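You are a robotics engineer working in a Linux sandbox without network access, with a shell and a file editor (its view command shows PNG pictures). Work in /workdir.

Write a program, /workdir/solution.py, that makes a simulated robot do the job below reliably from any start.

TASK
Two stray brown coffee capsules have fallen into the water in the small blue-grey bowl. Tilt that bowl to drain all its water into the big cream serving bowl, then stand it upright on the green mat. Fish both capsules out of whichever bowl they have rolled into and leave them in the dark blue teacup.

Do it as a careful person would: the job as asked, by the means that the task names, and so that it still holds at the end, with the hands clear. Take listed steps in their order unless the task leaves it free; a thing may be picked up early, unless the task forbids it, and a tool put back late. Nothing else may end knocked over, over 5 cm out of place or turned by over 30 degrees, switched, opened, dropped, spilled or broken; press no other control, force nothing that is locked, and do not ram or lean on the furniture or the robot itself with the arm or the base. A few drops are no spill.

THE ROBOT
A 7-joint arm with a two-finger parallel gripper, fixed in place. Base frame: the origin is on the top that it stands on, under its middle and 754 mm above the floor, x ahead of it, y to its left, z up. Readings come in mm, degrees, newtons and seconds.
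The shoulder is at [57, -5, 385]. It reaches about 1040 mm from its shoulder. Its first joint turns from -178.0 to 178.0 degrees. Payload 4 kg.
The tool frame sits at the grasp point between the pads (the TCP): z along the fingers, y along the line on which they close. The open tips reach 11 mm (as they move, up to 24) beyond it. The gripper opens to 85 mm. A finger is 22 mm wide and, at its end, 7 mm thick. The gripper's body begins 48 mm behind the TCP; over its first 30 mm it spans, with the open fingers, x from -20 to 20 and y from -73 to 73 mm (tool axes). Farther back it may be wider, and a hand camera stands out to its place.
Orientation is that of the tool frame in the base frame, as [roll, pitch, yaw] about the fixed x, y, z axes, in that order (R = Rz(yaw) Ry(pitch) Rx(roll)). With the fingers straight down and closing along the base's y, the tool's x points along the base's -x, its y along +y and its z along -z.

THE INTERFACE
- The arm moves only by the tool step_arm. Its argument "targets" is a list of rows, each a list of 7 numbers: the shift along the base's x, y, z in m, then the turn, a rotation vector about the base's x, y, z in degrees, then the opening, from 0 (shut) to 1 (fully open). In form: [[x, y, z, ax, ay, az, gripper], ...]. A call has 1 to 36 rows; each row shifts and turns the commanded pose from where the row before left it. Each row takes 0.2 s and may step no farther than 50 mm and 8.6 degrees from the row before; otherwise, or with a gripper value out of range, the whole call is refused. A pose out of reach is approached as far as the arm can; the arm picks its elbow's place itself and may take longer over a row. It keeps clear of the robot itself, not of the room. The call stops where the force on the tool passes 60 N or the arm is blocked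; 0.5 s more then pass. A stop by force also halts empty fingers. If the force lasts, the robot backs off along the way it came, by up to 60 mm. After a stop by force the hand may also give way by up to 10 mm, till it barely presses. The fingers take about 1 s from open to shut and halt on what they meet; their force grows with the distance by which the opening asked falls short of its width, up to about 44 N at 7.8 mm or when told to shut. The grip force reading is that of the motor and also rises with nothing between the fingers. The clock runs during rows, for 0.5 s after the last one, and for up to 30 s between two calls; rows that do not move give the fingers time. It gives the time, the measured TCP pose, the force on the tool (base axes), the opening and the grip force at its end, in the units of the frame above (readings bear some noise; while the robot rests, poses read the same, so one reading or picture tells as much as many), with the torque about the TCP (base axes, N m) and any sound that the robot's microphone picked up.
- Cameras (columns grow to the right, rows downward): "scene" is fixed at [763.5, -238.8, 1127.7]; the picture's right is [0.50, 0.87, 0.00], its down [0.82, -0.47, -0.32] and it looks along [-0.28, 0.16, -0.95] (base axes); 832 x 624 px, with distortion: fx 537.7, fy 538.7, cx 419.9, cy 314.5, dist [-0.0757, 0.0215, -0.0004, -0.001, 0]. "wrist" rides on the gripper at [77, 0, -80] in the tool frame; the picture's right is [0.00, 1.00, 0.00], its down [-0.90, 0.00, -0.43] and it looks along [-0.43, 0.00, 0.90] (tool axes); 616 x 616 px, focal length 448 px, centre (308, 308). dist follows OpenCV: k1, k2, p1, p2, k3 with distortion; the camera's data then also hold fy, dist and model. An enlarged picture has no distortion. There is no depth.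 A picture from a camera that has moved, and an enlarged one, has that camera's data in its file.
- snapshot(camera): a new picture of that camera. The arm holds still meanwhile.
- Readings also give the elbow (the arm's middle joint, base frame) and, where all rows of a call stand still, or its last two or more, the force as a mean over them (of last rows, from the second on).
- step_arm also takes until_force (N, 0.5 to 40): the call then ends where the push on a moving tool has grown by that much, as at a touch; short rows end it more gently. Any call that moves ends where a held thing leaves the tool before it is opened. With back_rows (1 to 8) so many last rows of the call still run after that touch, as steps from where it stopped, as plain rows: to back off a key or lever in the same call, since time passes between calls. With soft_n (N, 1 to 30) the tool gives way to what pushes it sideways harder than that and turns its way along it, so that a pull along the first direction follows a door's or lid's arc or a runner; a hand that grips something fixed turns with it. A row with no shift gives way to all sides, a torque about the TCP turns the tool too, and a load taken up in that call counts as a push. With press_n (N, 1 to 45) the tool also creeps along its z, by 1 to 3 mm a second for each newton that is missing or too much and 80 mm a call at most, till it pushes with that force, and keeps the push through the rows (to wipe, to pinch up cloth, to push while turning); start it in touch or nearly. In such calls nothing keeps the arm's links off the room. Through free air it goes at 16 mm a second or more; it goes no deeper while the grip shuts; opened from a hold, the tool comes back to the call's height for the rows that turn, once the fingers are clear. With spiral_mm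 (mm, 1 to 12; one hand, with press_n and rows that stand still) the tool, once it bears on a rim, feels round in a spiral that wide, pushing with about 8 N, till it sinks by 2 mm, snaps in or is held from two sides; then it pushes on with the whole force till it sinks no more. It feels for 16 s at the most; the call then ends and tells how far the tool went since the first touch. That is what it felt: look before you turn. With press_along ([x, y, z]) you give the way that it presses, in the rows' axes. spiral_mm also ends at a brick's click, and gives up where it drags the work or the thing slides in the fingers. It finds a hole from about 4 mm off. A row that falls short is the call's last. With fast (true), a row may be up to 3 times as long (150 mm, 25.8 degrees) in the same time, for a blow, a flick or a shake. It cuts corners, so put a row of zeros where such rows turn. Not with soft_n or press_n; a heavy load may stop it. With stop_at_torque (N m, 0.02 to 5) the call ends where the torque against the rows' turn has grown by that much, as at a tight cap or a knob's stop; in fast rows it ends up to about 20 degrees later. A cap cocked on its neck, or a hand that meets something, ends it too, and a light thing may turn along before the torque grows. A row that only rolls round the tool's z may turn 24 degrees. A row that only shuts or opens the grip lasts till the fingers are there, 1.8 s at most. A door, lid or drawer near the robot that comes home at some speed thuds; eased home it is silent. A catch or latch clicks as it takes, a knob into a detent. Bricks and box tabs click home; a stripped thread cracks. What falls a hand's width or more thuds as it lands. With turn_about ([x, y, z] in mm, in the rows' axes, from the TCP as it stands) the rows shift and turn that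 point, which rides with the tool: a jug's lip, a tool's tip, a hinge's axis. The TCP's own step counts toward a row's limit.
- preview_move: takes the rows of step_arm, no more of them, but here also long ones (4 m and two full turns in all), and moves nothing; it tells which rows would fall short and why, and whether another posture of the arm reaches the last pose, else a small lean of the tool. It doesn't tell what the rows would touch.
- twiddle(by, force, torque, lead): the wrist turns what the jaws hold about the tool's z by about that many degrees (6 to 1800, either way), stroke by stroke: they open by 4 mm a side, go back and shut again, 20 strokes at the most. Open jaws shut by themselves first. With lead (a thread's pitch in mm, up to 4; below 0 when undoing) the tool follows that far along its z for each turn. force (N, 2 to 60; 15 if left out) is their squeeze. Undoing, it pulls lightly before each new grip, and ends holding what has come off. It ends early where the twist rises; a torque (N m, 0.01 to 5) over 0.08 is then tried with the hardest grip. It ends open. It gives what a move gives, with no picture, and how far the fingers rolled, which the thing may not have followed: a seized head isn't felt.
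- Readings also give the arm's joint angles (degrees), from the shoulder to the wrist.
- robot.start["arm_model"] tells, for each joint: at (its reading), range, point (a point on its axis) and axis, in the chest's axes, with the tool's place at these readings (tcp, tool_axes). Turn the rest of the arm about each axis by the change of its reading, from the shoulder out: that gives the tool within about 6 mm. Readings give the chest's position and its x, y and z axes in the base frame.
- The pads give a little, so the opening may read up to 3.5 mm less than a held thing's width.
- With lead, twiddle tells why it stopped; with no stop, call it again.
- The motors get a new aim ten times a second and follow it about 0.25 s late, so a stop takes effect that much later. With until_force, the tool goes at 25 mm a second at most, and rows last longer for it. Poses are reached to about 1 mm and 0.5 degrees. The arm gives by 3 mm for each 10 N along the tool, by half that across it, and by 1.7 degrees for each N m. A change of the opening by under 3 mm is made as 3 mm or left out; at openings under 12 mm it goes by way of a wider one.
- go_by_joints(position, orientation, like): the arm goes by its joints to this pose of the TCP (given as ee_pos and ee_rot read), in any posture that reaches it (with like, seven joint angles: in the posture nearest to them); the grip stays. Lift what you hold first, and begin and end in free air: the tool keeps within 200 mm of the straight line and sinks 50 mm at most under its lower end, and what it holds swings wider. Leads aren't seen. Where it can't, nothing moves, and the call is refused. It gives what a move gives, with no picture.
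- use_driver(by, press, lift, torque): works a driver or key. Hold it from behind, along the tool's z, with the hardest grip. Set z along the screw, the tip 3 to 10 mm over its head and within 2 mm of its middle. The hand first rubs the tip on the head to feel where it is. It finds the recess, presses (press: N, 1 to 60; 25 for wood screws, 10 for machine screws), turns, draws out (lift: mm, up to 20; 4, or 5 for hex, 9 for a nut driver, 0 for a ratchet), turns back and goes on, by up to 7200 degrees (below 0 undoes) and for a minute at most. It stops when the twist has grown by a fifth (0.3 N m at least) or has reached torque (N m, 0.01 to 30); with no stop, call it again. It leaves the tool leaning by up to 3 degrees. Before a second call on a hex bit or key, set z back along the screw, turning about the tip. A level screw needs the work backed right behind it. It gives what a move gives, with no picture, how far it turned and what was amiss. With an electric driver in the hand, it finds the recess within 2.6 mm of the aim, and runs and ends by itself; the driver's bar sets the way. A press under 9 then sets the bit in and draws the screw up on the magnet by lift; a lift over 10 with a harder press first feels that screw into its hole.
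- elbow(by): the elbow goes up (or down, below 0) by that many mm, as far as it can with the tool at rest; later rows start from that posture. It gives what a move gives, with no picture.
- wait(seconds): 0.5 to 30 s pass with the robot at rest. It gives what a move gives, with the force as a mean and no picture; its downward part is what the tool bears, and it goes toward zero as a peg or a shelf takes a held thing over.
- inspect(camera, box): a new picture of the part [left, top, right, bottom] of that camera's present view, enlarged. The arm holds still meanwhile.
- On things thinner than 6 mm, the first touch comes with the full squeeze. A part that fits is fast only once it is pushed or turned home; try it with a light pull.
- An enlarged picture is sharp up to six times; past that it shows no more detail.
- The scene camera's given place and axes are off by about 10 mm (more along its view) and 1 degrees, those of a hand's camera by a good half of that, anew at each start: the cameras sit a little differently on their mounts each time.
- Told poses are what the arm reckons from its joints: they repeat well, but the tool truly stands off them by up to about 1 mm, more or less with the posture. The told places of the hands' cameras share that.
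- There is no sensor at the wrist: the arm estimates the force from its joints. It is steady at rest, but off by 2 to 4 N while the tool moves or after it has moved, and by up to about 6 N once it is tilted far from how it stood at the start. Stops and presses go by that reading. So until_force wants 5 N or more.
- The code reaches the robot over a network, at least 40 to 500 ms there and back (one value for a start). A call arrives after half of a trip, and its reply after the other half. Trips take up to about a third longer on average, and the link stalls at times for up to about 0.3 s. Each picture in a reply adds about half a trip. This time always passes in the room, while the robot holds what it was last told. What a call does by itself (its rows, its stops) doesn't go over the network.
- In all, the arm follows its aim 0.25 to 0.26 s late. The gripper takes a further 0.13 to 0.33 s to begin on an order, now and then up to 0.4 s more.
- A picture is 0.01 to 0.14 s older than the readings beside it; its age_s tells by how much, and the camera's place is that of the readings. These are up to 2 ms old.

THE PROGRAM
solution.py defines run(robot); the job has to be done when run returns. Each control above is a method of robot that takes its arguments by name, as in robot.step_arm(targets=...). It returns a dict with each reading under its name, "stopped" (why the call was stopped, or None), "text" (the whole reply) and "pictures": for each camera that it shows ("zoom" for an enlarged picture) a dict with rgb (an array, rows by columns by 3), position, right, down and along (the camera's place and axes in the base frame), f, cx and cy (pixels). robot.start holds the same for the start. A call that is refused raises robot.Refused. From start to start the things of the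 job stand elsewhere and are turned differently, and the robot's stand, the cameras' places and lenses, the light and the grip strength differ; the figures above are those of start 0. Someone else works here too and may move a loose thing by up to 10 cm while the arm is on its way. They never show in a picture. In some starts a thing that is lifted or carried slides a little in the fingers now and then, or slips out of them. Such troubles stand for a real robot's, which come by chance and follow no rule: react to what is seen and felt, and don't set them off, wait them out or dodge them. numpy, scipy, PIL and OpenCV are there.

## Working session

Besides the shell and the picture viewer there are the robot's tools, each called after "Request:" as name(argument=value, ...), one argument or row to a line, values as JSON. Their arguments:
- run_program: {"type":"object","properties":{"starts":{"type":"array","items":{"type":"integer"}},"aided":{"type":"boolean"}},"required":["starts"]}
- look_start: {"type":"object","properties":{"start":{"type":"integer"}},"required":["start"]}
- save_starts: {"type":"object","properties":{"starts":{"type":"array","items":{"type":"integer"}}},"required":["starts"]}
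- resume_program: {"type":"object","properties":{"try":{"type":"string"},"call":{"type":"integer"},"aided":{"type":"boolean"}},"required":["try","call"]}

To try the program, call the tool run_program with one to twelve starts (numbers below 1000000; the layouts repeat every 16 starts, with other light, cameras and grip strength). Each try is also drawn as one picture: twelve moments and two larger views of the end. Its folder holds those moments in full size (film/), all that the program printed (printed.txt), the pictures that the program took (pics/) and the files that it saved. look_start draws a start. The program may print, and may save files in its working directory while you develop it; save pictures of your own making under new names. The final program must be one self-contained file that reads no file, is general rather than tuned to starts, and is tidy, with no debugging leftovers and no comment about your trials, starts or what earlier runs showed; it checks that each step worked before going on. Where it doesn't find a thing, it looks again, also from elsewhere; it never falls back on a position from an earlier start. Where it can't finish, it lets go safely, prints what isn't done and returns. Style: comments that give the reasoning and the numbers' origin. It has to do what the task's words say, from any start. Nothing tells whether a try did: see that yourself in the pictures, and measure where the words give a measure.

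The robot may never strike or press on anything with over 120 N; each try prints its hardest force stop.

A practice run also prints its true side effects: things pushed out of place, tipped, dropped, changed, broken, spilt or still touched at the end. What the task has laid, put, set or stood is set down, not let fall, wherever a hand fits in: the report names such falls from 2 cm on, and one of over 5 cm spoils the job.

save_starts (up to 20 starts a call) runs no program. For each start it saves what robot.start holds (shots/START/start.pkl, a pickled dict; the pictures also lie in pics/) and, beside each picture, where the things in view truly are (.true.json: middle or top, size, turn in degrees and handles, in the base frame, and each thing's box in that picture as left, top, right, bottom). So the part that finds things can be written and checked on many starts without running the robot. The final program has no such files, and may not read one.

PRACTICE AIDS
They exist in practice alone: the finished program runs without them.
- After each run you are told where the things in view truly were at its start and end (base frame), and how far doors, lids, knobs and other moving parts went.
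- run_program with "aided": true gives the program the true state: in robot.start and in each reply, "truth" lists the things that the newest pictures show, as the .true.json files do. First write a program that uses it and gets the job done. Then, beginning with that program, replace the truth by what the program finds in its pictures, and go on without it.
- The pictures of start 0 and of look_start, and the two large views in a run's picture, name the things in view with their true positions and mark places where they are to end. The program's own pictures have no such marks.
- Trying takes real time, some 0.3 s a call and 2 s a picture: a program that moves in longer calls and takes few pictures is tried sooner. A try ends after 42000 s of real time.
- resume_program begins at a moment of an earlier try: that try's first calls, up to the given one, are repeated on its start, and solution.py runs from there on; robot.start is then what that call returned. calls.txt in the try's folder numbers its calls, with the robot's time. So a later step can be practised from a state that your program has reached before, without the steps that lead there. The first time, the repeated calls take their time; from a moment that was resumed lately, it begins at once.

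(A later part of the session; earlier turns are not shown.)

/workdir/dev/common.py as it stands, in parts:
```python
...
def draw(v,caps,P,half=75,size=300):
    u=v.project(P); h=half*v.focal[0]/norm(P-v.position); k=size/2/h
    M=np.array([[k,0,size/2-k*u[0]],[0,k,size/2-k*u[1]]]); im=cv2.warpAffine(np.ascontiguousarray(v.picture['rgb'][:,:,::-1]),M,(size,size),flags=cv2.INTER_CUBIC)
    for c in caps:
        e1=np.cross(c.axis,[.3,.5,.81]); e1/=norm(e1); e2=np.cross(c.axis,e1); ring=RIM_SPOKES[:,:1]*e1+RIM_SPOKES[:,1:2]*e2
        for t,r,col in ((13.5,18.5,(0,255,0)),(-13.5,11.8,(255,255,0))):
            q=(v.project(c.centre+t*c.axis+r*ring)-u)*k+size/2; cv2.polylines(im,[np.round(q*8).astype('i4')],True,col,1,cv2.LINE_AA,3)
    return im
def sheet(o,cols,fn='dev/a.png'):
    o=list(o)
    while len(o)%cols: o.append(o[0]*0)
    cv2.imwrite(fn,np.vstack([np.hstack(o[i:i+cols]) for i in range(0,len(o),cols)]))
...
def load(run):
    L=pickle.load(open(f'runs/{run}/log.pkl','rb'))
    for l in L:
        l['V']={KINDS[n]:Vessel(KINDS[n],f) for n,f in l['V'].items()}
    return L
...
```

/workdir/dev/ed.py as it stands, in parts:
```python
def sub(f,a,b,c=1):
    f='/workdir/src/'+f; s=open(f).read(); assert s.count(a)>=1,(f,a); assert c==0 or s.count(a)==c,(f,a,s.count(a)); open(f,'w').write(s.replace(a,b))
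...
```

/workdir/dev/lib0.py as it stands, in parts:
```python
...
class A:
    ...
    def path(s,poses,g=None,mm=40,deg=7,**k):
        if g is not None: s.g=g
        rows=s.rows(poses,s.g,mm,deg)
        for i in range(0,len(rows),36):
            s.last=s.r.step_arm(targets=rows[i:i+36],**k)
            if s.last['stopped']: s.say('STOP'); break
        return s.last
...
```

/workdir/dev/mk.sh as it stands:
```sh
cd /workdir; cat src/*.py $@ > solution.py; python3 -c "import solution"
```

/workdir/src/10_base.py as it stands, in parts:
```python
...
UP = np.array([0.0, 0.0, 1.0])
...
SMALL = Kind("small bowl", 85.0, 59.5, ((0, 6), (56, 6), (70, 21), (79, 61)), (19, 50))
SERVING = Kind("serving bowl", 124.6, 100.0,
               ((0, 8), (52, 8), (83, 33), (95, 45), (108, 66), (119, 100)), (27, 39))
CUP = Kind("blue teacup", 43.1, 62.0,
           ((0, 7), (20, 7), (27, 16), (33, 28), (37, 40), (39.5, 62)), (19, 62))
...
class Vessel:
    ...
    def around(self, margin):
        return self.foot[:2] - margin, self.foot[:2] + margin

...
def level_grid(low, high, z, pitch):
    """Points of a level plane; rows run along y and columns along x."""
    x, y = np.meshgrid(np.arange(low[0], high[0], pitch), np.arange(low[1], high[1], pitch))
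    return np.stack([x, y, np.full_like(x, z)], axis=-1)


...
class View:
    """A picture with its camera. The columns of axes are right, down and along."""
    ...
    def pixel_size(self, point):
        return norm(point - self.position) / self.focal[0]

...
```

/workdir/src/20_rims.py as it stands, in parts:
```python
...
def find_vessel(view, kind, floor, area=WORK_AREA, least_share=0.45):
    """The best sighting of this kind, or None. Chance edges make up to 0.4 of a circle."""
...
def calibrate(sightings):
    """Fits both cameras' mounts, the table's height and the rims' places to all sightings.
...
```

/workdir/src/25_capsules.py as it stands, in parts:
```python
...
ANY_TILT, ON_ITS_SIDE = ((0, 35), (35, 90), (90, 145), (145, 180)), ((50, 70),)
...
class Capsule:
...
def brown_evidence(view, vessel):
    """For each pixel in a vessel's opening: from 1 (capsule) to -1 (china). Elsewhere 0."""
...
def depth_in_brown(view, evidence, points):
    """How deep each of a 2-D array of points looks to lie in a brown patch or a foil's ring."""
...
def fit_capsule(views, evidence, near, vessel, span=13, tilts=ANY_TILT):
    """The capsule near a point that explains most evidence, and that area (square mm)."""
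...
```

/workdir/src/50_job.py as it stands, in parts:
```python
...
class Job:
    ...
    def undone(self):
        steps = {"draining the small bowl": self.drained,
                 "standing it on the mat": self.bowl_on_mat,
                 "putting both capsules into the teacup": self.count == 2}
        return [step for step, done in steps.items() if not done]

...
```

```bash
cd /workdir && cat src/50_job.py
```

```text
# ---------------------------------------------------------------- the job
class Job:
    def __init__(self, robot):
        self.arm = Arm(robot)
        self.table = TABLE_GUESS
        self.vessels = {}       # by kind, as last seen
        self.mat = None         # the middle of its top
        self.scene = None       # the last scene picture with the arm parked
        self.tidy_scene = None  # such a picture from before any capsule was carried
        self.bare_spot = None   # where the small bowl stood: nothing else stands there
        self.hold = None        # how the small bowl sits in the hand
        self.drained = False
        self.count = 0          # of the capsules in the teacup
        self.in_cup = []        # the one that lies there, for the next to be laid beside or on
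        self.tried = []         # the fingers' lines in the attempts at the present capsule

    @property
    def bowl_on_mat(self):
        # Within 35 of the middle, its foot is on the mat with 15 to spare.
        return self.drained and norm(self.vessels[SMALL].foot - self.mat) < 35

    def undone(self):
        steps = {"draining the small bowl": self.drained,
                 "standing it on the mat": self.bowl_on_mat,
                 "putting both capsules into the teacup": self.count == 2}
        return [step for step, done in steps.items() if not done]

    def work(self):
        self.survey()
        # With no mishap this takes three rounds: the bowl and each capsule.
        for _ in range(16):
            try:
                if self.bowl_on_mat:
                    self.move_capsule()
                else:
                    self.move_bowl()
            except Mishap as mishap:
                print(f"While {self.undone()[0]}: {mishap}.")
                if isinstance(mishap, Dropped) and not self.drained:
                    print("Its water may have been spilt, and a spill is not made good.")
                self.free_hand()
                if isinstance(mishap, Lost):
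                    self.look_over()
            if not self.undone():
                self.look_over()        # clears the hand, and shows whether the bowl has stayed
                if not self.undone():
                    return
        raise Unfinished("too many attempts failed")

    def free_hand(self):
        """Puts what is held back where it was taken, the way it came, and goes up."""
        arm = self.arm
        if arm.trail:
            (tcp, rot), *later = arm.trail
            # It may have slid down in the fingers, so feel for the last 40.
            way = [(tcp + 40 * UP, rot)] + [pose for pose in later if pose[0][2] > tcp[2] + 40]
            for pose in reversed(way):
                with suppress(Mishap):      # the pose before a missed one is an easier one
                    arm.move(*pose, GENTLE)
            arm.feel(tcp, rot, CREEPING)
        arm.let_go(np.clip(arm.width + 6, WALL_OPENING, OPEN_WIDTH))
        arm.draw_back(np.clip(self.table + TRAVEL_HEIGHT - arm.tcp[2], 0, 100))

    # ------------------------------------------------------------ looking
    def overviews(self):
        """The table from the scene camera, and then from the hand at several places."""
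        self.arm.park()
        self.scene = self.arm.look("scene")
        yield self.scene
        for reach, way in ((400, -15), (700, -15), (700, 10), (450, 20), (350, 45)):
            yield self.arm.look_at(SHOULDER * [1, 1, 0] + reach * flat(way), 520)

    def look_over(self):
        """Finds the mat and the three vessels anew."""
        mat, found = None, {}
        for view in self.overviews():
            mat = find_mat(view, self.table) if mat is None else mat
            for kind in (SMALL, SERVING, CUP):
                found[kind] = found.get(kind) or find_vessel(view, kind, self.table)
            if mat is not None and all(found.values()):
                self.mat = mat
                self.vessels = {kind: sighting.vessel for kind, sighting in found.items()}
                return list(found.values())
        missing = [kind.name for kind in found if not found[kind]] + ["mat"] * (mat is None)
        raise Unfinished("not found standing on the table: " + ", ".join(missing))

    def survey(self):
        """Calibrates the cameras on the three rims, seen from near and far and from all sides."""
        for _ in range(3):
            sightings = self.look_over()
            small, serving, cup = (self.vessels[kind].rim for kind in (SMALL, SERVING, CUP))
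            between = (serving + cup) / 2
            for pose in ((small, 320, 0, 70), (small, 260, 10, 0), (small, 320, 0, -70),
                         (between, 460, 25, -50), (serving, 360, 45, 0), (cup, 280, 40, 0),
                         (between, 460, 25, 50), ((small + serving + cup) / 3, 520, 25, 0)):
                view = self.arm.look_at(*pose)
                # Before calibration the scene camera's places are off by up to 45.
                for kind, vessel in self.vessels.items():
                    if found := find_vessel(view, kind, self.table, vessel.around(70), 0.6):
                        sightings.append(found)
            while len(sightings) >= 12:
                mounts, table, misfits = calibrate(sightings)
                if max(misfits) < 1.2:
                    self.arm.mounts, self.table = mounts, table
                    self.look_over()
                    self.tidy_scene, self.bare_spot = self.scene, self.vessels[SMALL].foot
                    return
                # Rims are round to under 1. One that fits worse was mistaken, or moved meanwhile.
                del sightings[np.argmax(misfits)]
        raise Unfinished("the pictures of the rims do not agree")

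    def still_there(self, view, kind):
        """Updates a vessel's place, and tells if it is the old one within what a grasp can bear."""
        old = self.vessels[kind]
        floor = self.mat[2] if norm(old.foot - self.mat) < MAT_SIZE[1] / 2 else self.table
        # Someone may have moved it by up to 100.
        found = find_vessel(view, kind, floor, old.around(110))
        if not found:
            raise Lost(f"the {kind.name} was not where it had been seen")
        self.vessels[kind] = found.vessel
        return norm(found.vessel.foot[:2] - old.foot[:2]) < 5

    def look_into(self, kind):
        """Pictures into a vessel from three sides. They also tell its exact place."""
        self.arm.opening = OPEN_WIDTH       # takes the fingers out of the picture
        for _ in range(3):
            rim, views = self.vessels[kind].rim, []
            # Begin on the side where the camera is now.
            side = 1 if self.arm.rot[:, 0] @ flat(heading(rim - SHOULDER) + 90) > 0 else -1
            for roll in (70 * side, 0, -70 * side):
                views.append(self.arm.look_at(rim - 30 * UP, LOOK_DISTANCE, roll=roll))
                # The first picture may correct the place; the others must agree with it.
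                if not self.still_there(views[-1], kind) and len(views) > 1:
                    break
            else:
                return views
        raise Mishap(f"the {kind.name} was not seen at rest")

    # ------------------------------------------------------------ the small bowl
    def move_bowl(self):
        self.take_bowl()
        if not self.drained:
            self.drain()
        self.stand_bowl()

    def take_bowl(self):
        arm, self.hold = self.arm, planned_hold()
        for _ in range(4):
            tcp, rot = bowl_grasp(self.vessels[SMALL], [self.vessels[SERVING], self.vessels[CUP]])
            arm.opening = WALL_OPENING
            # From 70 back the tips are 40 over the rim, and the camera sees most of it.
            arm.travel(tcp - 70 * rot[:, 2], rot)
            if self.still_there(arm.look("wrist"), SMALL):
                break
        else:
            raise Mishap("the small bowl was not seen at rest")
        tcp, rot = self.hold.tool_pose(self.vessels[SMALL].rim, rot @ self.hold.axes)
        if arm.feel(tcp, rot):
            raise Mishap("the fingers met something on their way to the small bowl")
        arm.grip(0)
        if not arm.gripping or arm.width > 9:       # the wall is 5 or 6 thick
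            raise Mishap("the fingers missed the small bowl's wall")
        arm.hold_on()
        arm.move(tcp + 15 * UP, rot, CREEPING)
        arm.move(tcp + (CARRY_HEIGHT - SMALL.height) * UP, rot, GENTLE)
        self.check_hold()
        if self.hold.middle[2] - planned_hold().middle[2] > 12:
            raise Mishap("the small bowl slid down in the fingers")

    def carry(self, middle, way, pace=GENTLE, to_touch=False):
        """Brings the held bowl level, with its rim's middle there and its lip that way."""
        return self.arm.move(*self.hold.tool_pose(middle, turn("z", way)), pace, to_touch)

    def check_hold(self):
        """Measures the hold anew. The bowl must be level, for the scene camera to see its rim."""
        views = [self.arm.look("scene"), self.arm.look("wrist")]
        self.hold = measure_hold(views, *self.arm.measured_pose())
        return views

    def tilt_bowl(self, tilts, room, pace):
        for tilt in tilts:
            self.arm.move(*pour_pose(self.hold, self.vessels[SERVING], tilt, room), pace)

    def line_up(self, clear):
        """Brings the level bowl over the serving bowl as that stands now. With the tool at the
        pose given as clear, the scene camera sees all of the big rim."""
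        for _ in range(4):
            self.tilt_bowl([0], 32, GENTLE)
            serving = self.vessels[SERVING]
            arcs = [trace_rim(view, serving, SERVING.radius) for view in self.check_hold()]
            # The arm hides much of it. Its arcs in both pictures must add up to more than the
            # half circle that chance edges may make.
            if sum(a.share for a in arcs if norm(a.vessel.foot - serving.foot) < 10) > 0.55:
                return
            self.arm.move(*clear, GENTLE)
            if self.still_there(self.arm.look("scene"), SERVING):
                self.tilt_bowl([0], 32, GENTLE)
                return
        raise Mishap("the serving bowl was not seen at rest")

    def drain(self):
        lifted = self.arm.tcp, self.arm.rot
        for _ in range(3):
            self.line_up(lifted)
            hold = self.hold
            # Water starts to run at 12 to 25 and the wall is level at 77. The last step and
            # the pause let the rest run off. The room left is more than one slide takes up.
            self.tilt_bowl([10, 20, 30, 45, 60, 75, 92], 24, POURING)
            self.arm.robot.wait(seconds=2.5)
            self.tilt_bowl([60, 30, 0], 40, STEADY)
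            self.check_hold()
            # If it has not swivelled in the fingers, its wall was tipped past level.
            self.drained = angle_between(hold.axes[:, 2], self.hold.axes[:, 2]) < 10
            if self.drained:
                return
        raise Mishap("the small bowl did not follow the hand")

    def stand_bowl(self):
        arm = self.arm
        # The hand ends on the mat's right front, away from the tall glasses behind it.
        way = heading(self.mat - SHOULDER) + 50
        # By way of the bare spot the bowl passes over the least tableware.
        self.carry(self.bare_spot + CARRY_HEIGHT * UP, way + 70, STEADY)
        self.carry(self.mat + CARRY_HEIGHT * UP, way, STEADY)
        self.check_hold()
        self.carry(self.mat + (SMALL.height + 22) * UP, way, GENTLE)
        if not self.carry(self.mat + (SMALL.height - 20) * UP, way, CREEPING, to_touch=True):
            raise Mishap("the mat was not felt under the bowl")
        arm.let_go(WALL_OPENING)
        arm.draw_back(100)
        self.look_over()
        self.tidy_scene = self.scene

    # ------------------------------------------------------------ the capsules
    def move_capsule(self):
        held = self.fish_capsule() or self.pick_up_stray()
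        if held:
            self.put_in_cup(held)
        views, before = self.look_into(CUP), self.count
        self.count = count_capsules(views, self.vessels[CUP])
        self.in_cup = capsules_in(views, self.vessels[CUP], 1) if self.count == 1 else []
        if self.count <= before:
            if not held:
                raise Unfinished("a capsule was not found")
            raise Mishap("the capsule was not seen in the teacup")

    def fish_capsule(self):
        """Lifts a capsule out of a bowl and returns it in the tool frame, or None."""
        arm = self.arm
        for kind in sorted((SMALL, SERVING), key=lambda k: norm(self.vessels[k].foot - arm.tcp)):
            views = self.look_into(kind)
            bowl = self.vessels[kind]
            capsules = capsules_in(views, bowl, 2)
            if not capsules and kind is SERVING:
                # On restless water they drift between the pictures; the last one must do.
                capsules = capsules_in(views[-1:], bowl, 2)
            # The one farther from the wall comes first, unless the other lies on top of it.
            capsules.sort(key=lambda c: norm((c.centre - bowl.foot)[:2]) - 2 * c.centre[2])
            fixed = [bowl, Surroundings(self.mat)] if kind is SMALL else [bowl]
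            for capsule in capsules:
                grasp = plan_grasp(capsule, grasp_postures(capsule, self.tried), fixed,
                                   set(capsules) - {capsule})
                if grasp:
                    return self.take_capsule(capsule, grasp, afloat=kind is SERVING)
            if capsules:
                raise Mishap("the hand had no room at the capsules")
        return None

    def pick_up_stray(self):
        """Lifts a capsule that has fallen on the table and returns it as held, or None."""
        self.look_over()
        for place in new_patches(self.tidy_scene, self.scene, self.table):
            vessels = self.vessels.values()
            if all(norm((place - v.foot)[:2]) > v.kind.radius for v in vessels):
                capsule = Capsule(place, -UP)       # however it lies, the fingers square it up
                grasp = plan_grasp(capsule, grasp_postures(capsule, self.tried), vessels, [])
                if grasp:
                    return self.take_capsule(capsule, grasp, afloat=False)
        return None

    def take_capsule(self, capsule, grasp, afloat):
        arm, rot = self.arm, grasp[1]
        self.tried.append(rot[:, 1])
        capsule = self.reach_for(capsule, grasp, afloat)
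        # At 26 the squeeze on its body, 30 wide, is mild, and fingers that slip off the flange
        # still catch it. Its narrow end needs 22.
        for opening in (26, 22):
            arm.grip(opening)
            if arm.gripping:
                break
        else:
            raise Mishap("the fingers missed the capsule")
        arm.hold_on()
        held = Capsule((capsule.centre - arm.tcp) @ rot * [1, 0, 1], capsule.axis @ rot)
        arm.draw_back(90)
        self.tried = []
        return held

    def reach_for(self, capsule, grasp, afloat):
        """Brings the fingers round a capsule, wherever it drifts, and returns it as last seen."""
        arm, bowl, drifting = self.arm, self.vessels[SERVING], False
        # From 100 back the tips are over the rims, and from 45 back still over the capsules.
        # The last look, with the fingers down, leaves it the least time to drift on.
        for back, go in ((100, arm.travel), (45, arm.feel), (0, arm.feel)):
            tcp, rot, arm.opening = grasp
            touched = go(*within_reach(tcp - back * rot[:, 2], rot))
            if touched and norm(tcp - arm.tcp) > 8:
                raise Mishap("the hand met something on its way to the capsule")
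            if touched or back == 0 and not drifting:
                return capsule
            if afloat:
                view = arm.look("wrist")
                drifting = drifting or not lies_there(view, bowl, capsule)
            if drifting:
                capsule = track_capsule(view, bowl, capsule)
                grasp = plan_grasp(capsule, [(0, rot)], [bowl], [])
                if not grasp:
                    raise Mishap("the capsule drifted to where the hand had no room")
        arm.feel(grasp[0], rot)
        return capsule

    def put_in_cup(self, held):
        arm = self.arm
        for _ in range(3):
            rim = self.vessels[CUP].rim
            arm.travel(*within_reach(rim, hand_at(rim, 0, 0), PAST_THE_LOAD), STEADY)
            if self.still_there(arm.look("wrist"), CUP):
                break
        else:
            raise Mishap("the teacup was not seen at rest")
        cup = self.vessels[CUP]
        opening = arm.width + 5     # the pads give by up to 3.5
        tcp, rot = plan_release(held, opening, cup, [self.vessels[SERVING]], self.in_cup)
        arm.move(*within_reach(np.array([*tcp[:2], cup.rim[2] + 65]), rot), STEADY)
        arm.feel(tcp, rot)
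        # Stopped with its middle well over the rim, it might roll off outside.
        if (arm.tcp + rot @ held.centre)[2] > cup.rim[2] + 14:
            raise Mishap("the capsule did not go into the teacup")
        arm.let_go(opening)
        arm.move(*within_reach(arm.tcp + 70 * UP, rot), GENTLE)


def run(robot):
    job = Job(robot)
    try:
        job.work()
    except (Unfinished, robot.Refused) as trouble:
        print(f"Stopped, as {trouble}. Not done: {'; '.join(job.undone()) or 'the last check'}.")
        try:
            job.free_hand()
        except (Unfinished, robot.Refused) as hindrance:
            print(f"The hand could not be freed, as {hindrance}.")
```

```bash
cd /workdir && python3 - <<'EOF'
exec(open('dev/ed.py').read())
sub('src/50_job.py','''    except (Unfinished, robot.Refused) as trouble:
        print(f"Stopped, as {trouble}. Not done: {'; '.join(job.undone()) or 'the last check'}.")
''','''    except Exception as trouble:    # whatever the cause, nothing may be left hanging in the hand
        print(f"Stopped: {trouble}. Not done: {'; '.join(job.undone()) or 'the last check'}.")
''')
sub('src/50_job.py','''print(f"The hand could not be freed, as {hindrance}.")''','''print(f"The hand could not be freed: {hindrance}.")''')
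EOF
cat dev/ed.py; sh dev/mk.sh; awk 'length>100' solution.py; tail -12 solution.py
python3 - <<'EOF'
import ast,re
src=open('/workdir/solution.py').read()
t=ast.parse(src)
names=set()
for n in ast.walk(t):
    if isinstance(n,(ast.FunctionDef,ast.ClassDef)): names.add(n.name)
    if isinstance(n,ast.Name) and isinstance(n.ctx,ast.Store): names.add(n.id)
    if isinstance(n,ast.Attribute) and isinstance(n.ctx,ast.Store): names.add(n.attr)
    if isinstance(n,ast.alias): names.add(n.asname or n.name)
    if isinstance(n,ast.arg): names.add(n.arg)
for x in sorted(names):
    if len(re.findall(r'\b'+re.escape(x)+r'\b',src))<2: print('unused',x)
EOF
cp solution.py dev/solution_v1.py; ls runs | tail -30
```

```text
def sub(f,a,b,c=1):
    f='/workdir/src/'+f; s=open(f).read(); assert s.count(a)>=1,(f,a); assert c==0 or s.count(a)==c,(f,a,s.count(a)); open(f,'w').write(s.replace(a,b))
def between(f,a,b,new):
    f='/workdir/src/'+f; s=open(f).read(); i=s.index(a); j=s.index(b,i) if b else len(s); open(f,'w').write(s[:i]+new+s[j:])


def run(robot):
    job = Job(robot)
    try:
        job.work()
    except (Unfinished, robot.Refused) as trouble:
        print(f"Stopped, as {trouble}. Not done: {'; '.join(job.undone()) or 'the last check'}.")
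        try:
            job.free_hand()
        except (Unfinished, robot.Refused) as hindrance:
            print(f"The hand could not be freed, as {hindrance}.")
009_start3
010_start0
010_start3
011_start0
012_start0
012_start2
012_start5
012_start6
013_start10
013_start2
013_start5
013_start7
014_start0
014_start11
014_start12
014_start7
015_start0
016_start1
016_start11
016_start13
016_start14
016_start15
016_start4
016_start6
016_start9
017_start15
017_start2
017_start3
017_start4
018_start2Traceback (most recent call last):
  File "<stdin>", line 2, in <module>
  File "<string>", line 2, in sub
FileNotFoundError: [Errno 2] No such file or directory: '/workdir/src/src/50_job.py'
```

```bash
cd /workdir && python3 - <<'EOF'
exec(open('dev/ed.py').read())
sub('50_job.py','''    except (Unfinished, robot.Refused) as trouble:
        print(f"Stopped, as {trouble}. Not done: {'; '.join(job.undone()) or 'the last check'}.")
''','''    except Exception as trouble:    # whatever the cause, nothing may be left hanging in the hand
        print(f"Stopped: {trouble}. Not done: {'; '.join(job.undone()) or 'the last check'}.")
''')
sub('50_job.py','''print(f"The hand could not be freed, as {hindrance}.")''','''print(f"The hand could not be freed: {hindrance}.")''')
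EOF
sh dev/mk.sh; awk 'length>100' solution.py; tail -12 solution.py; cp solution.py dev/solution_v1.py; grep -n "open(\|pickle\|np.load" solution.py
```

```text
def run(robot):
    job = Job(robot)
    try:
        job.work()
    except Exception as trouble:    # whatever the cause, nothing may be left hanging in the hand
        print(f"Stopped: {trouble}. Not done: {'; '.join(job.undone()) or 'the last check'}.")
        try:
            job.free_hand()
        except (Unfinished, robot.Refused) as hindrance:
            print(f"The hand could not be freed: {hindrance}.")
```

Request:
run_program(
  starts=[100,101,102,103,104,105],
)

```text
start 100: the program ran to its end; ended at 295 s after 174 calls; force stops 0; side effects: none; picture: runs/019_start100/film.png
truly, at the start (base frame, mm): washing-up bowl middle [480.0, 39.0, 25.0], turned 7.0 degrees; serving bowl middle [876.0, 72.0, 44.0], turned 8.0 degrees; table mat top [317.0, 272.0, 0.0], turned 7.0 degrees; coffee capsule middle [499.0, 41.0, 29.0], turned -16.0 degrees; teacup middle [760.0, 252.0, 25.0], turned 6.0 degrees; coffee capsule middle [460.0, 36.0, 29.0], turned -8.0 degrees
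truly, at the end (base frame, mm): washing-up bowl middle [318.0, 271.0, 31.0], turned -82.0 degrees; serving bowl middle [876.0, 72.0, 44.0], turned 8.0 degrees; table mat top [317.0, 272.0, 0.0], turned 7.0 degrees; coffee capsule middle [735.0, 242.0, 36.0], turned -41.0 degrees; teacup middle [760.0, 252.0, 25.0], turned 6.0 degrees; coffee capsule middle [754.0, 252.0, 17.0], turned 57.0 degrees
truly, parts that move: clip jar clasp turns from 0 (shut) to 140 (open) degrees: 0 at the start, 0 to 0 on the way, 0 at the end; clip jar lid turns from 0 (shut) to 215 (open) degrees: -0 at the start, -0 to -0 on the way, -0 at the end

start 101: the program ran to its end; ended at 252 s after 136 calls; force stops 0; side effects: none; picture: runs/019_start101/film.png
truly, at the start (base frame, mm): washing-up bowl middle [469.0, -7.0, 29.0], turned 0.0 degrees; serving bowl middle [739.0, 4.0, 48.0], turned 0.0 degrees; table mat top [333.0, 242.0, 4.0], turned 0.0 degrees; coffee capsule middle [489.0, -7.0, 30.0], turned -22.0 degrees; teacup middle [801.0, 210.0, 29.0], turned 92.0 degrees; coffee capsule middle [449.0, -8.0, 30.0], turned -18.0 degrees; wine glass middle [243.0, 412.0, 77.0], turned 0.0 degrees; clip jar clasp middle [378.0, 420.0, 62.0], turned to 0.0 degrees (shut 0.0, open 140.0); clip jar lid middle [378.0, 468.0, 64.0], turned to -0.0 degrees (shut 0.0, open 215.0); wine glass middle [252.0, 507.0, 77.0], turned 0.0 degrees; water jug middle [548.0, 478.0, 103.0], turned -10.0 degrees
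truly, at the end (base frame, mm): washing-up bowl middle [331.0, 244.0, 35.0], turned -88.0 degrees; serving bowl middle [739.0, 4.0, 48.0], turned 0.0 degrees; table mat top [333.0, 242.0, 4.0], turned 0.0 degrees; coffee capsule middle [806.0, 194.0, 21.0], turned -53.0 degrees; teacup middle [801.0, 210.0, 29.0], turned 92.0 degrees; coffee capsule middle [791.0, 214.0, 36.0], turned -77.0 degrees
truly, parts that move: clip jar clasp turns from 0 (shut) to 140 (open) degrees: 0 at the start, 0 to 0 on the way, 0 at the end; clip jar lid turns from 0 (shut) to 215 (open) degrees: -0 at the start, -0 to -0 on the way, -0 at the end

start 102: the program ran to its end; ended at 304 s after 161 calls; force stops 0; side effects: none; picture: runs/019_start102/film.png
truly, at the start (base frame, mm): washing-up bowl middle [422.0, 39.0, 21.0], turned 4.0 degrees; serving bowl middle [719.0, 50.0, 41.0], turned 179.0 degrees; table mat top [271.0, 280.0, -3.0], turned 4.0 degrees; coffee capsule middle [441.0, 40.0, 25.0], turned -19.0 degrees; teacup middle [722.0, 296.0, 22.0], turned 3.0 degrees; coffee capsule middle [401.0, 38.0, 25.0], turned -14.0 degrees
truly, at the end (base frame, mm): washing-up bowl middle [271.0, 281.0, 27.0], turned -77.0 degrees; serving bowl middle [720.0, 50.0, 41.0], turned 179.0 degrees; table mat top [271.0, 280.0, -3.0], turned 4.0 degrees; coffee capsule middle [691.0, 297.0, 37.0], turned 95.0 degrees; teacup middle [722.0, 296.0, 22.0], turned 3.0 degrees; coffee capsule middle [709.0, 293.0, 13.0], turned -54.0 degrees
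truly, parts that move: clip jar clasp turns from 0 (shut) to 140 (open) degrees: 0 at the start, 0 to 0 on the way, 0 at the end; clip jar lid turns from 0 (shut) to 215 (open) degrees: -0 at the start, -0 to -0 on the way, -0 at the end
While putting both capsules into the teacup: it slipped out of the fingers.

start 103: the program ran to its end; ended at 240 s after 131 calls; force stops 0; side effects: none; picture: runs/019_start103/film.png
truly, at the start (base frame, mm): washing-up bowl middle [448.0, -63.0, 27.0], turned -7.0 degrees; serving bowl middle [791.0, -121.0, 46.0], turned -179.0 degrees; table mat top [343.0, 201.0, 2.0], turned -7.0 degrees; coffee capsule middle [467.0, -66.0, 28.0], turned -29.0 degrees; teacup middle [842.0, 111.0, 27.0], turned 81.0 degrees; coffee capsule middle [427.0, -61.0, 28.0], turned -26.0 degrees; water jug middle [584.0, 409.0, 101.0], turned -17.0 degrees; clip jar clasp middle [409.0, 372.0, 60.0], turned to 0.0 degrees (shut 0.0, open 140.0); teacup middle [556.0, 256.0, 27.0], turned -37.0 degrees; clip jar lid middle [414.0, 420.0, 62.0], turned to -0.0 degrees (shut 0.0, open 215.0); blueberry middle [531.0, 144.0, 6.0], turned 73.0 degrees; milk jug middle [700.0, 279.0, 46.0], turned -27.0 degrees; redcurrant middle [516.0, 125.0, 5.0], turned 113.0 degrees; redcurrant middle [555.0, 141.0, 5.0], turned 33.0 degrees; blueberry middle [540.0, 122.0, 6.0], turned -127.0 degrees; clip jar middle [414.0, 420.0, 25.0], turned 83.0 degrees
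truly, at the end (base frame, mm): washing-up bowl middle [345.0, 203.0, 33.0], turned -94.0 degrees; serving bowl middle [791.0, -121.0, 46.0], turned -179.0 degrees; table mat top [343.0, 201.0, 2.0], turned -7.0 degrees; coffee capsule middle [341.0, 247.0, 22.0], turned -103.0 degrees; teacup middle [842.0, 111.0, 27.0], turned 81.0 degrees; coffee capsule middle [847.0, 99.0, 22.0], turned -98.0 degrees; sugar bowl lid middle [826.0, 239.0, 72.0], turned -7.0 degrees; sugar bowl middle [826.0, 239.0, 29.0], turned -7.0 degrees; teaspoon middle [687.0, 130.0, 3.0], turned 87.0 degrees; teaspoon middle [642.0, 135.0, 3.0], turned 83.0 degrees; milk jug middle [700.0, 279.0, 46.0], turned -27.0 degrees; napkin middle [1009.0, 123.0, -2.0], its own corners [[901.0, 28.0, -3.0], [907.0, 28.0, -2.0], [906.0, 35.0, -1.0], [903.0, 39.0, 0.0]], 26% lying open; teapot lid middle [983.0, 346.0, 125.0], turned -17.0 degrees; teapot middle [980.0, 347.0, 56.0], turned -17.0 degrees; berry dish middle [540.0, 122.0, 7.0], turned -7.0 degrees; faceted glass middle [745.0, 405.0, 41.0], turned -7.0 degrees
truly, parts that move: clip jar clasp turns from 0 (shut) to 140 (open) degrees: 0 at the start, 0 to 0 on the way, 0 at the end; clip jar lid turns from 0 (shut) to 215 (open) degrees: -0 at the start, -0 to -0 on the way, -0 at the end
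Stopped: a capsule was not found. Not done: putting both capsules into the teacup.

start 104: the program ran to its end; ended at 242 s after 139 calls; force stops 0; side effects: none; picture: runs/019_start104/film.png
truly, at the start (base frame, mm): washing-up bowl middle [437.0, 33.0, 30.0], turned 4.0 degrees; serving bowl middle [690.0, 39.0, 49.0], turned -171.0 degrees; table mat top [284.0, 272.0, 5.0], turned 4.0 degrees; coffee capsule middle [457.0, 34.0, 31.0], turned -18.0 degrees; teacup middle [756.0, 263.0, 30.0], turned 162.0 degrees; coffee capsule middle [417.0, 31.0, 31.0], turned -15.0 degrees
truly, at the end (base frame, mm): washing-up bowl middle [287.0, 269.0, 36.0], turned -79.0 degrees; serving bowl middle [690.0, 39.0, 49.0], turned -171.0 degrees; table mat top [284.0, 272.0, 5.0], turned 4.0 degrees; coffee capsule middle [765.0, 264.0, 22.0], turned 108.0 degrees; teacup middle [756.0, 263.0, 30.0], turned 162.0 degrees; coffee capsule middle [783.0, 266.0, 45.0], turned 30.0 degrees
truly, parts that move: clip jar clasp turns from 0 (shut) to 140 (open) degrees: 0 at the start, 0 to 0 on the way, 0 at the end

start 105: the program ran to its end; ended at 275 s after 161 calls; force stops 0; side effects: none; picture: runs/019_start105/film.png
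truly, at the start (base frame, mm): washing-up bowl middle [477.0, 15.0, 28.0], turned 0.0 degrees; serving bowl middle [747.0, 25.0, 47.0], turned 0.0 degrees; table mat top [342.0, 264.0, 3.0], turned 0.0 degrees; coffee capsule middle [497.0, 14.0, 33.0], turned -22.0 degrees; teacup middle [838.0, 238.0, 28.0], turned -153.0 degrees; coffee capsule middle [457.0, 14.0, 33.0], turned -7.0 degrees; wine glass middle [252.0, 434.0, 76.0], turned 0.0 degrees; clip jar clasp middle [387.0, 442.0, 61.0], turned to 0.0 degrees (shut 0.0, open 140.0)
truly, at the end (base frame, mm): washing-up bowl middle [345.0, 263.0, 34.0], turned -87.0 degrees; serving bowl middle [747.0, 25.0, 47.0], turned 0.0 degrees; table mat top [342.0, 264.0, 3.0], turned 0.0 degrees; coffee capsule middle [848.0, 249.0, 20.0], turned -122.0 degrees; teacup middle [838.0, 238.0, 28.0], turned -153.0 degrees; coffee capsule middle [857.0, 226.0, 36.0], turned -38.0 degrees
truly, parts that move: clip jar clasp turns from 0 (shut) to 140 (open) degrees: 0 at the start, 0 to 0 on the way, 0 at the end; clip jar lid turns from 0 (shut) to 215 (open) degrees: -0 at the start, -0 to -0 on the way, -0 at the end
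While putting both capsules into the teacup: the arm was stopped in row 3: the held thing left the tool; the commanded pose is now the measured one.
```

View /workdir/runs/019_start103/film.png

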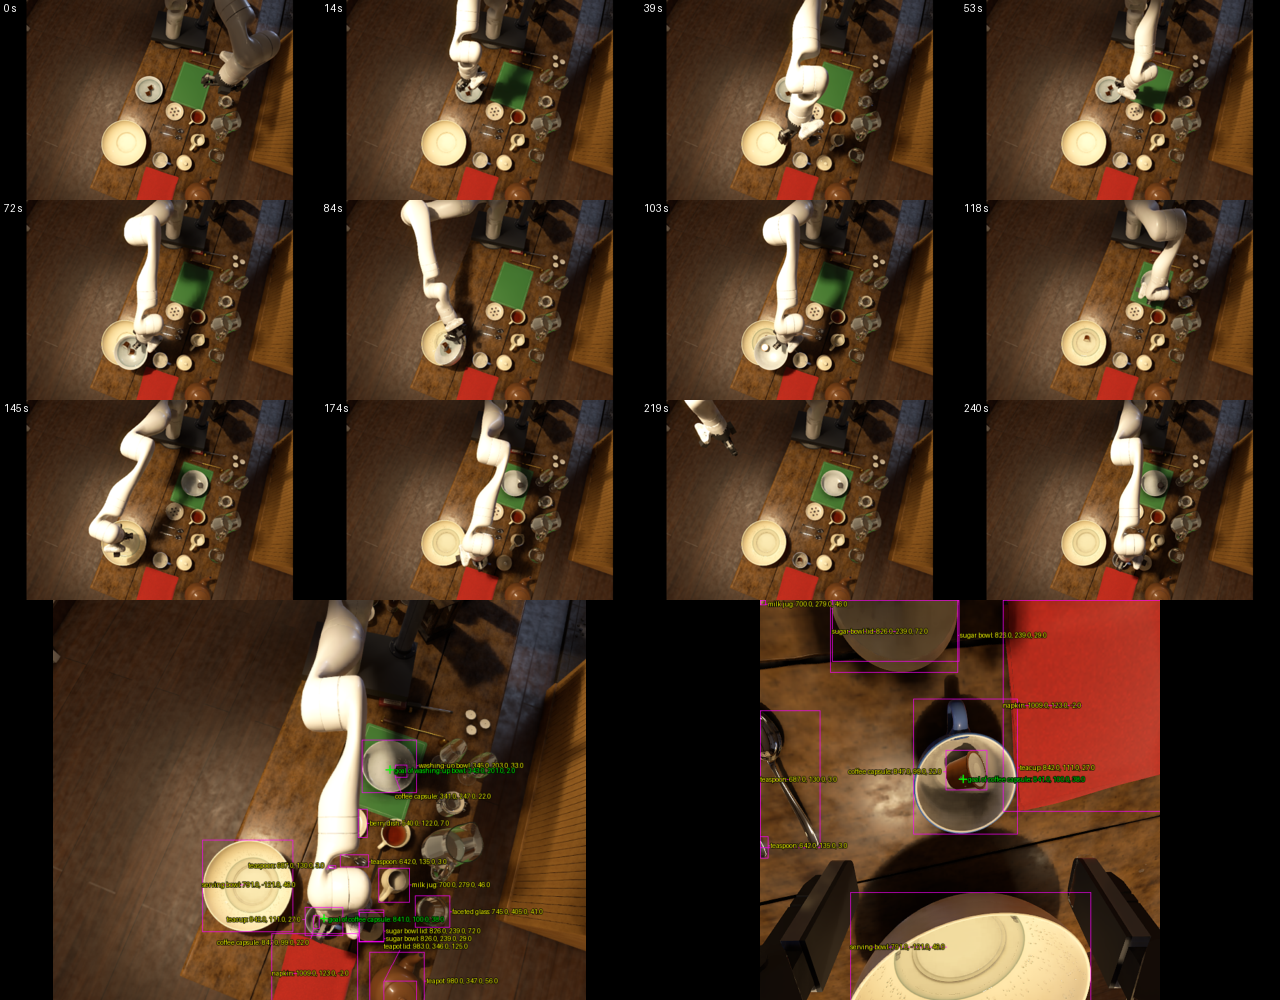

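```bash
cd /workdir; cat runs/019_start103/calls.txt | cut -c1-160 | tail -75; ls runs/019_start103/pics | tr '\n' ' '; cat dev/pics.py dev/common.py dev/t7.py
```

```text
57 112.1 s snapshot
58 115.0 s step_arm
59 118.2 s step_arm
60 119.7 s step_arm
61 121.3 s step_arm
62 122.2 s step_arm
63 125.8 s step_arm
64 126.9 s go_by_joints
65 127.0 s snapshot
66 132.0 s step_arm
67 133.1 s wait
68 133.3 s snapshot
69 136.3 s step_arm
70 137.5 s wait
71 137.6 s snapshot
72 140.5 s step_arm
73 141.7 s wait
74 141.8 s snapshot
75 145.1 s step_arm
76 146.1 s step_arm
77 146.3 s snapshot
78 149.4 s step_arm
79 149.6 s snapshot
80 152.2 s step_arm
81 154.3 s step_arm
82 156.4 s step_arm
83 157.6 s step_arm
84 160.1 s step_arm
85 160.2 s snapshot
86 162.4 s step_arm
87 166.0 s step_arm
88 167.2 s step_arm
89 169.2 s step_arm
90 170.8 s step_arm
91 173.7 s step_arm
92 174.8 s wait
93 175.0 s snapshot
94 178.1 s step_arm
95 179.2 s wait
96 179.4 s snapshot
97 182.6 s step_arm
98 183.8 s wait
99 183.9 s snapshot
100 187.2 s step_arm
101 188.3 s wait
102 188.5 s snapshot
103 191.7 s step_arm
104 192.9 s wait
105 193.0 s snapshot
106 195.9 s step_arm
107 197.0 s wait
108 197.2 s snapshot
109 201.2 s step_arm
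110 202.4 s wait
111 202.6 s snapshot
112 205.6 s step_arm
113 206.7 s wait
114 206.9 s snapshot
115 209.8 s step_arm
116 211.0 s wait
117 211.1 s snapshot
118 216.5 s step_arm
119 218.8 s step_arm
120 219.9 s go_by_joints
121 220.0 s snapshot
122 226.7 s step_arm
123 227.8 s wait
124 228.0 s snapshot
125 231.8 s step_arm
126 233.0 s wait
127 233.1 s snapshot
128 236.2 s step_arm
129 237.4 s wait
130 237.6 s snapshot
131 239.8 s step_arm
000_scene.json 000_scene.png 000_wrist.json 000_wrist.png 003_scene.json 003_scene.png 007_wrist.json 007_wrist.png 011_wrist.json 011_wrist.png 014_wrist.json 014_wrist.png 018_wrist.json 018_wrist.png 021_wrist.json 021_wrist.png 025_wrist.json 025_wrist.png 029_wrist.json 029_wrist.png 033_wrist.json 033_wrist.png 035_scene.json 035_scene.png 039_wrist.json 039_wrist.png 046_scene.json 046_scene.png 047_wrist.json 047_wrist.png 050_scene.json 050_scene.png 051_wrist.json 051_wrist.png 068_scene.json 068_scene.png 069_wrist.json 069_wrist.png 073_scene.json 073_scene.png 074_wrist.json 074_wrist.png 084_scene.json 084_scene.png 087_wrist.json 087_wrist.png 091_wrist.json 091_wrist.png 094_wrist.json 094_wrist.png 098_wrist.json 098_wrist.png 100_wrist.json 100_wrist.png 107_wrist.json 107_wrist.png 117_wrist.json 117_wrist.png 120_wrist.json 120_wrist.png 124_wrist.json 124_wrist.png 127_wrist.json 127_wrist.png 130_wrist.json 130_wrist.png 134_wrist.json 134_wrist.png 137_wrist.json 137_wrist.png 141_wrist.json 141_wrist.png 144_wrist.json 144_wrist.png 149_scene.json 149_scene.png 152_wrist.json 152_wrist.png 156_wrist.json 156_wrist.png 159_wrist.json 159_wrist.png import sys,pickle,cv2,numpy as np
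L=pickle.load(open(f'runs/{sys.argv[1]}/log.pkl','rb')); ids=[int(a) for a in sys.argv[2:]]
o=[]
for i in ids:
    im=np.ascontiguousarray(L[i]['pic']['rgb'][:,:,::-1])
    if im.shape[1]>700: im=im[:,208:832]
    im=cv2.resize(im,(400,400),interpolation=cv2.INTER_AREA); cv2.putText(im,str(i),(5,20),0,.6,(0,255,255),2); o.append(im)
c=min(3,len(o))
while len(o)%c: o.append(o[0]*0)
cv2.imwrite('dev/a.png',np.vstack([np.hstack(o[i:i+c]) for i in range(0,len(o),c)]))
import glob,pickle,json,time,sys,warnings
exec(''.join(open(f).read() for f in sorted(glob.glob('/workdir/src/*.py'))))
np.set_printoptions(precision=1,suppress=True,linewidth=200)
Z6=np.zeros(6)
def load5(s):
    L={l['name']:l for l in pickle.load(open(f'runs/005_start{s}/log.pkl','rb'))}
    import os
    fn=f'dev/cal5_{s}.pkl'
    if not os.path.exists(fn):
        sv=View('scene',L['scene0']['pic'],Z6); S=[find_vessel(sv,k,-5) for k in (SMALL,SERVING,CUP)]; O=list(S)
        for i in range(8):
            v=View('wrist',L[f'v{i}']['pic'],Z6)
            O+=[f for g in S if (f:=find_vessel(v,g.vessel.kind,-5,(g.vessel.foot[:2]-70,g.vessel.foot[:2]+70),.6))]
        m,t,V,w=calibrate(O); print('cal',m,t,[v.foot for v in V.values()],w)
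        pickle.dump((m,t,[V[k].foot for k in (SMALL,SERVING,CUP)]),open(fn,'wb'))
    m,t,F=pickle.load(open(fn,'rb'))
    return L,m,t,{k:Vessel(k,f) for k,f in zip((SMALL,SERVING,CUP),F)}
def draw(v,caps,P,half=75,size=300):
    u=v.project(P); h=half*v.focal[0]/norm(P-v.position); k=size/2/h
    M=np.array([[k,0,size/2-k*u[0]],[0,k,size/2-k*u[1]]]); im=cv2.warpAffine(np.ascontiguousarray(v.picture['rgb'][:,:,::-1]),M,(size,size),flags=cv2.INTER_CUBIC)
    for c in caps:
        e1=np.cross(c.axis,[.3,.5,.81]); e1/=norm(e1); e2=np.cross(c.axis,e1); ring=RIM_SPOKES[:,:1]*e1+RIM_SPOKES[:,1:2]*e2
        for t,r,col in ((13.5,18.5,(0,255,0)),(-13.5,11.8,(255,255,0))):
            q=(v.project(c.centre+t*c.axis+r*ring)-u)*k+size/2; cv2.polylines(im,[np.round(q*8).astype('i4')],True,col,1,cv2.LINE_AA,3)
    return im
def sheet(o,cols,fn='dev/a.png'):
    o=list(o)
    while len(o)%cols: o.append(o[0]*0)
    cv2.imwrite(fn,np.vstack([np.hstack(o[i:i+cols]) for i in range(0,len(o),cols)]))
KINDS={k.name:k for k in (SMALL,SERVING,CUP)}
def load(run):
    L=pickle.load(open(f'runs/{run}/log.pkl','rb'))
    for l in L:
        l['V']={KINDS[n]:Vessel(KINDS[n],f) for n,f in l['V'].items()}
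    return L
def vw(l,m=None): return View(l['cam'],l['pic'],(m or l['mounts'])[l['cam']])
def true(l,name): return [(np.array(x['centre']),x['tilt']) for x in l['truth'] or [] if x['name'].startswith(name) and 'centre' in x]
# capsule finder on all look_into triples of the given runs
exec(open('dev/common.py').read())
from multiprocessing import Pool
def one(run):
    L=load(run); out=[]; i=0
    while i<len(L)-2:
        if all(l['name'].startswith('look_into') for l in L[i:i+3]):
            l=L[i+2]; vs=[vw(x) for x in L[i:i+3]]
            ves=min(l['V'].values(),key=lambda v:norm(vs[1].project(v.rim)-300))
            t0=time.process_time(); C=capsules_in(vs,ves,2); dt=time.process_time()-t0
            tr=[t for t in true(l,'coffee') if norm(t[0][:2]-ves.foot[:2])<ves.kind.radius]
            res=[]
            for c in C:
                t=min(tr,key=lambda t:norm(t[0]-c.centre),default=(np.zeros(3),0)); res.append((c.centre-t[0],round(angle_between(c.axis,UP)),t[1]))
            bad=len(C)!=len(tr) or any(norm(r[0])>4.5 or abs(r[1]-r[2])>14 for r in res)
            out.append((bad,f'{run} #{i} {ves.kind.name} {dt:.1f}s n{len(C)}/{len(tr)} {res}',[draw(v,C,np.mean([t[0] for t in tr] or [ves.foot],0),70,240) for v in vs],[norm(r[0]) for r in res]))
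            i+=3
        else: i+=1
    return out
runs=[r.split('/')[1] for p in sys.argv[1:] for r in sorted(glob.glob(f'runs/{p}*/log.pkl'))]
cv2.setNumThreads(1)
R=sum(Pool(2).map(one,runs,1),[])
for r in R:
    if r[0]: print(r[1].replace('array',''))
e=sum((r[3] for r in R),[]); print(len(R),'triples',sum(r[0] for r in R),'bad;',len(e),'capsules, err pct',np.percentile(e,[50,90,100]))
o=sum((r[2] for r in R if r[0]),[])
if o: sheet(o[:30],6)
```

```bash
cd /workdir && cat runs/019_start103/pics/137_wrist.json; echo; cat runs/019_start103/pics/003_scene.json; cat > dev/rp.py <<'EOF'
# loads the pictures of an unhooked run, and calibrates as the program does
exec(open('dev/common.py').read())
import os
from PIL import Image
def pic(run,name):
    f=glob.glob(f'runs/{run}/pics/{int(name):03d}_*.png')[0]; d=json.load(open(f[:-4]+'.json'))
    d={k:(np.array(v) if isinstance(v,list) else v) for k,v in d.items()}
    d['rgb']=np.array(Image.open(f).convert('RGB')); return ('scene' if 'scene' in f else 'wrist'),d
def names(run): return sorted({int(os.path.basename(f)[:3]) for f in glob.glob(f'runs/{run}/pics/*.png')}-{0})
EOF
python3 - <<'EOF'
import cv2,numpy as np
o=[cv2.imread(f'/workdir/runs/019_start103/pics/{i}_wrist.png') for i in (137,141,144)]
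cv2.imwrite('/workdir/dev/a.png',np.hstack(o))
EOF
```

```text
{"position": [424.2, 149.7, 277.3], "right": [-0.5621, -0.827, 0.0021], "down": [-0.7473, 0.509, 0.4271], "along": [-0.3543, 0.2385, -0.9043], "f": 447.8, "cx": 308.0, "cy": 308.0, "age_s": 0.109}
{"position": [748.0, 73.4, 1106.7], "right": [-0.2363, 0.9717, 0.0], "down": [0.9464, 0.2301, -0.2267], "along": [-0.2203, -0.0536, -0.974], "f": 556.4, "cx": 419.9, "cy": 314.5, "fy": 557.5, "dist": [-0.0757, 0.0215, -0.0004, -0.001, 0], "model": "radial", "age_s": 0.103}
```

View /workdir/dev/a.png

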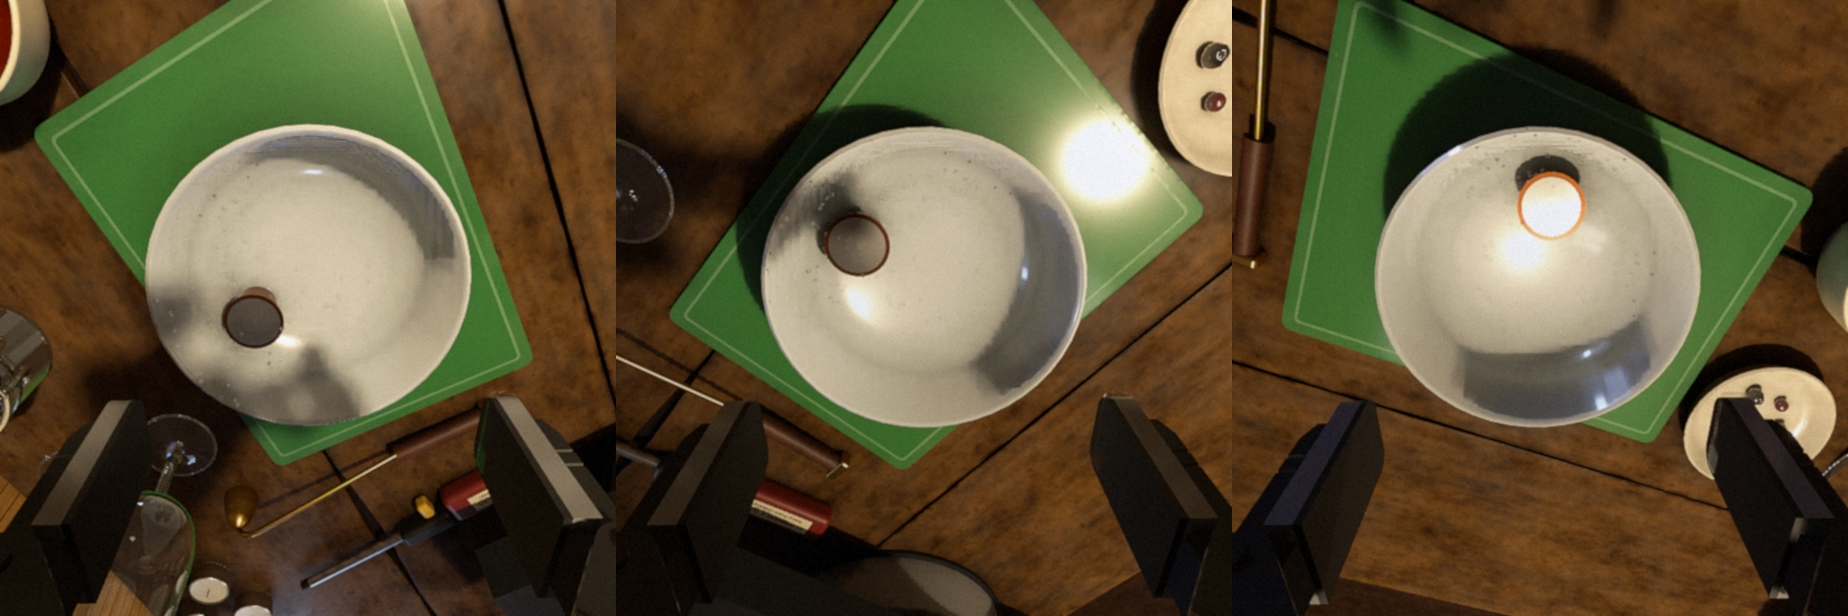

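```bash
cd /workdir && cat >> dev/rp.py <<'EOF'
def calib(run):
    fn=f'runs/{run}/cal.pkl'
    if not os.path.exists(fn):
        N=names(run); V=[View(*pic(run,n),Z6) for n in N[:9]]
        S=[find_vessel(V[0],k,-5) for k in (SMALL,SERVING,CUP)]; O=list(S)
        for v in V[1:]:
            O+=[f for g in S if (f:=find_vessel(v,g.vessel.kind,-5,g.vessel.around(70),.6))]
        while True:
            m,t,w=calibrate(O)
            if max(w)<1.2: break
            del O[np.argmax(w)]
        pickle.dump((m,t),open(fn,'wb'))
    return pickle.load(open(fn,'rb'))
def view(run,n):
    m,t=calib(run); c,p=pic(run,n); return View(c,p,m[c])
def triple(run,ns,kind):
    m,t=calib(run); vs=[view(run,n) for n in ns]
    return vs,find_vessel(vs[-1],kind,t+6*(kind is SMALL)).vessel
EOF
cat > dev/u1.py <<'EOF'
exec(open('dev/rp.py').read())
run='019_start103'
print(calib(run))
vs,ves=triple(run,(137,141,144),SMALL); print(ves.foot)
lowest, highest = ves.foot[2] + np.array(ves.kind.levels)
places = np.vstack([level_grid(*ves.around(ves.kind.radius - 10), z, 2.0) for z in np.arange(lowest + 2, highest + 8, 4)])
ev=[brown_evidence(v,ves) for v in vs]
D=[depth_in_brown(v,e,places) for v,e in zip(vs,ev)]
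print([d.max() for d in D]); d=np.mean(D,0); p=places.reshape(-1,3)[d.argmax()]; print(d.max(),p)
for t in ANY_TILT:
    c,a=fit_capsule(vs,ev,p,ves,tilts=(t,)); print(t,c.centre,c.axis,a)
P=np.array([341,247,22.])
o=[draw(v,[],P,40,300) for v in vs]
for v,e in zip(vs,ev):
    import copy
    w=copy.copy(v); w.picture=dict(v.picture,rgb=np.repeat(((e+1)*127).astype('u1')[...,None],3,2)); o.append(draw(w,[Capsule(P,UP)],P,40,300))
    print((e>0).sum()*v.pixel_size(P)**2)
sheet(o,3)
EOF
python3 dev/u1.py
```

```text
({'wrist': array([-2.6, -0.1, -1. , -0. ,  0.4,  0.5]), 'scene': array([ 2. , -0.6, -4.7,  0.2,  0.5,  0.5])}, np.float64(-3.7608020760717547))
[344.8 203.5   2.2]
[np.float32(14.980748), np.float32(17.09097), np.float32(15.136419)]
14.856809 [337.8 250.5  23.2]
(0, 35) [340.8 246.8  21.3] [-0.  0.  1.] 92.77136993408203
(35, 90) [333.5 248.9  24.1] [ 0.6 -0.1  0.8] -32.65022659301758
(90, 145) [339.6 255.1  27. ] [ 0.8 -0.7 -0. ] -482.1749267578125
(145, 180) [341.8 247.7  42.5] [-0.2  0.  -1. ] -602.2515258789062
259.09351321202377
278.7631539988648
311.511457527636
```

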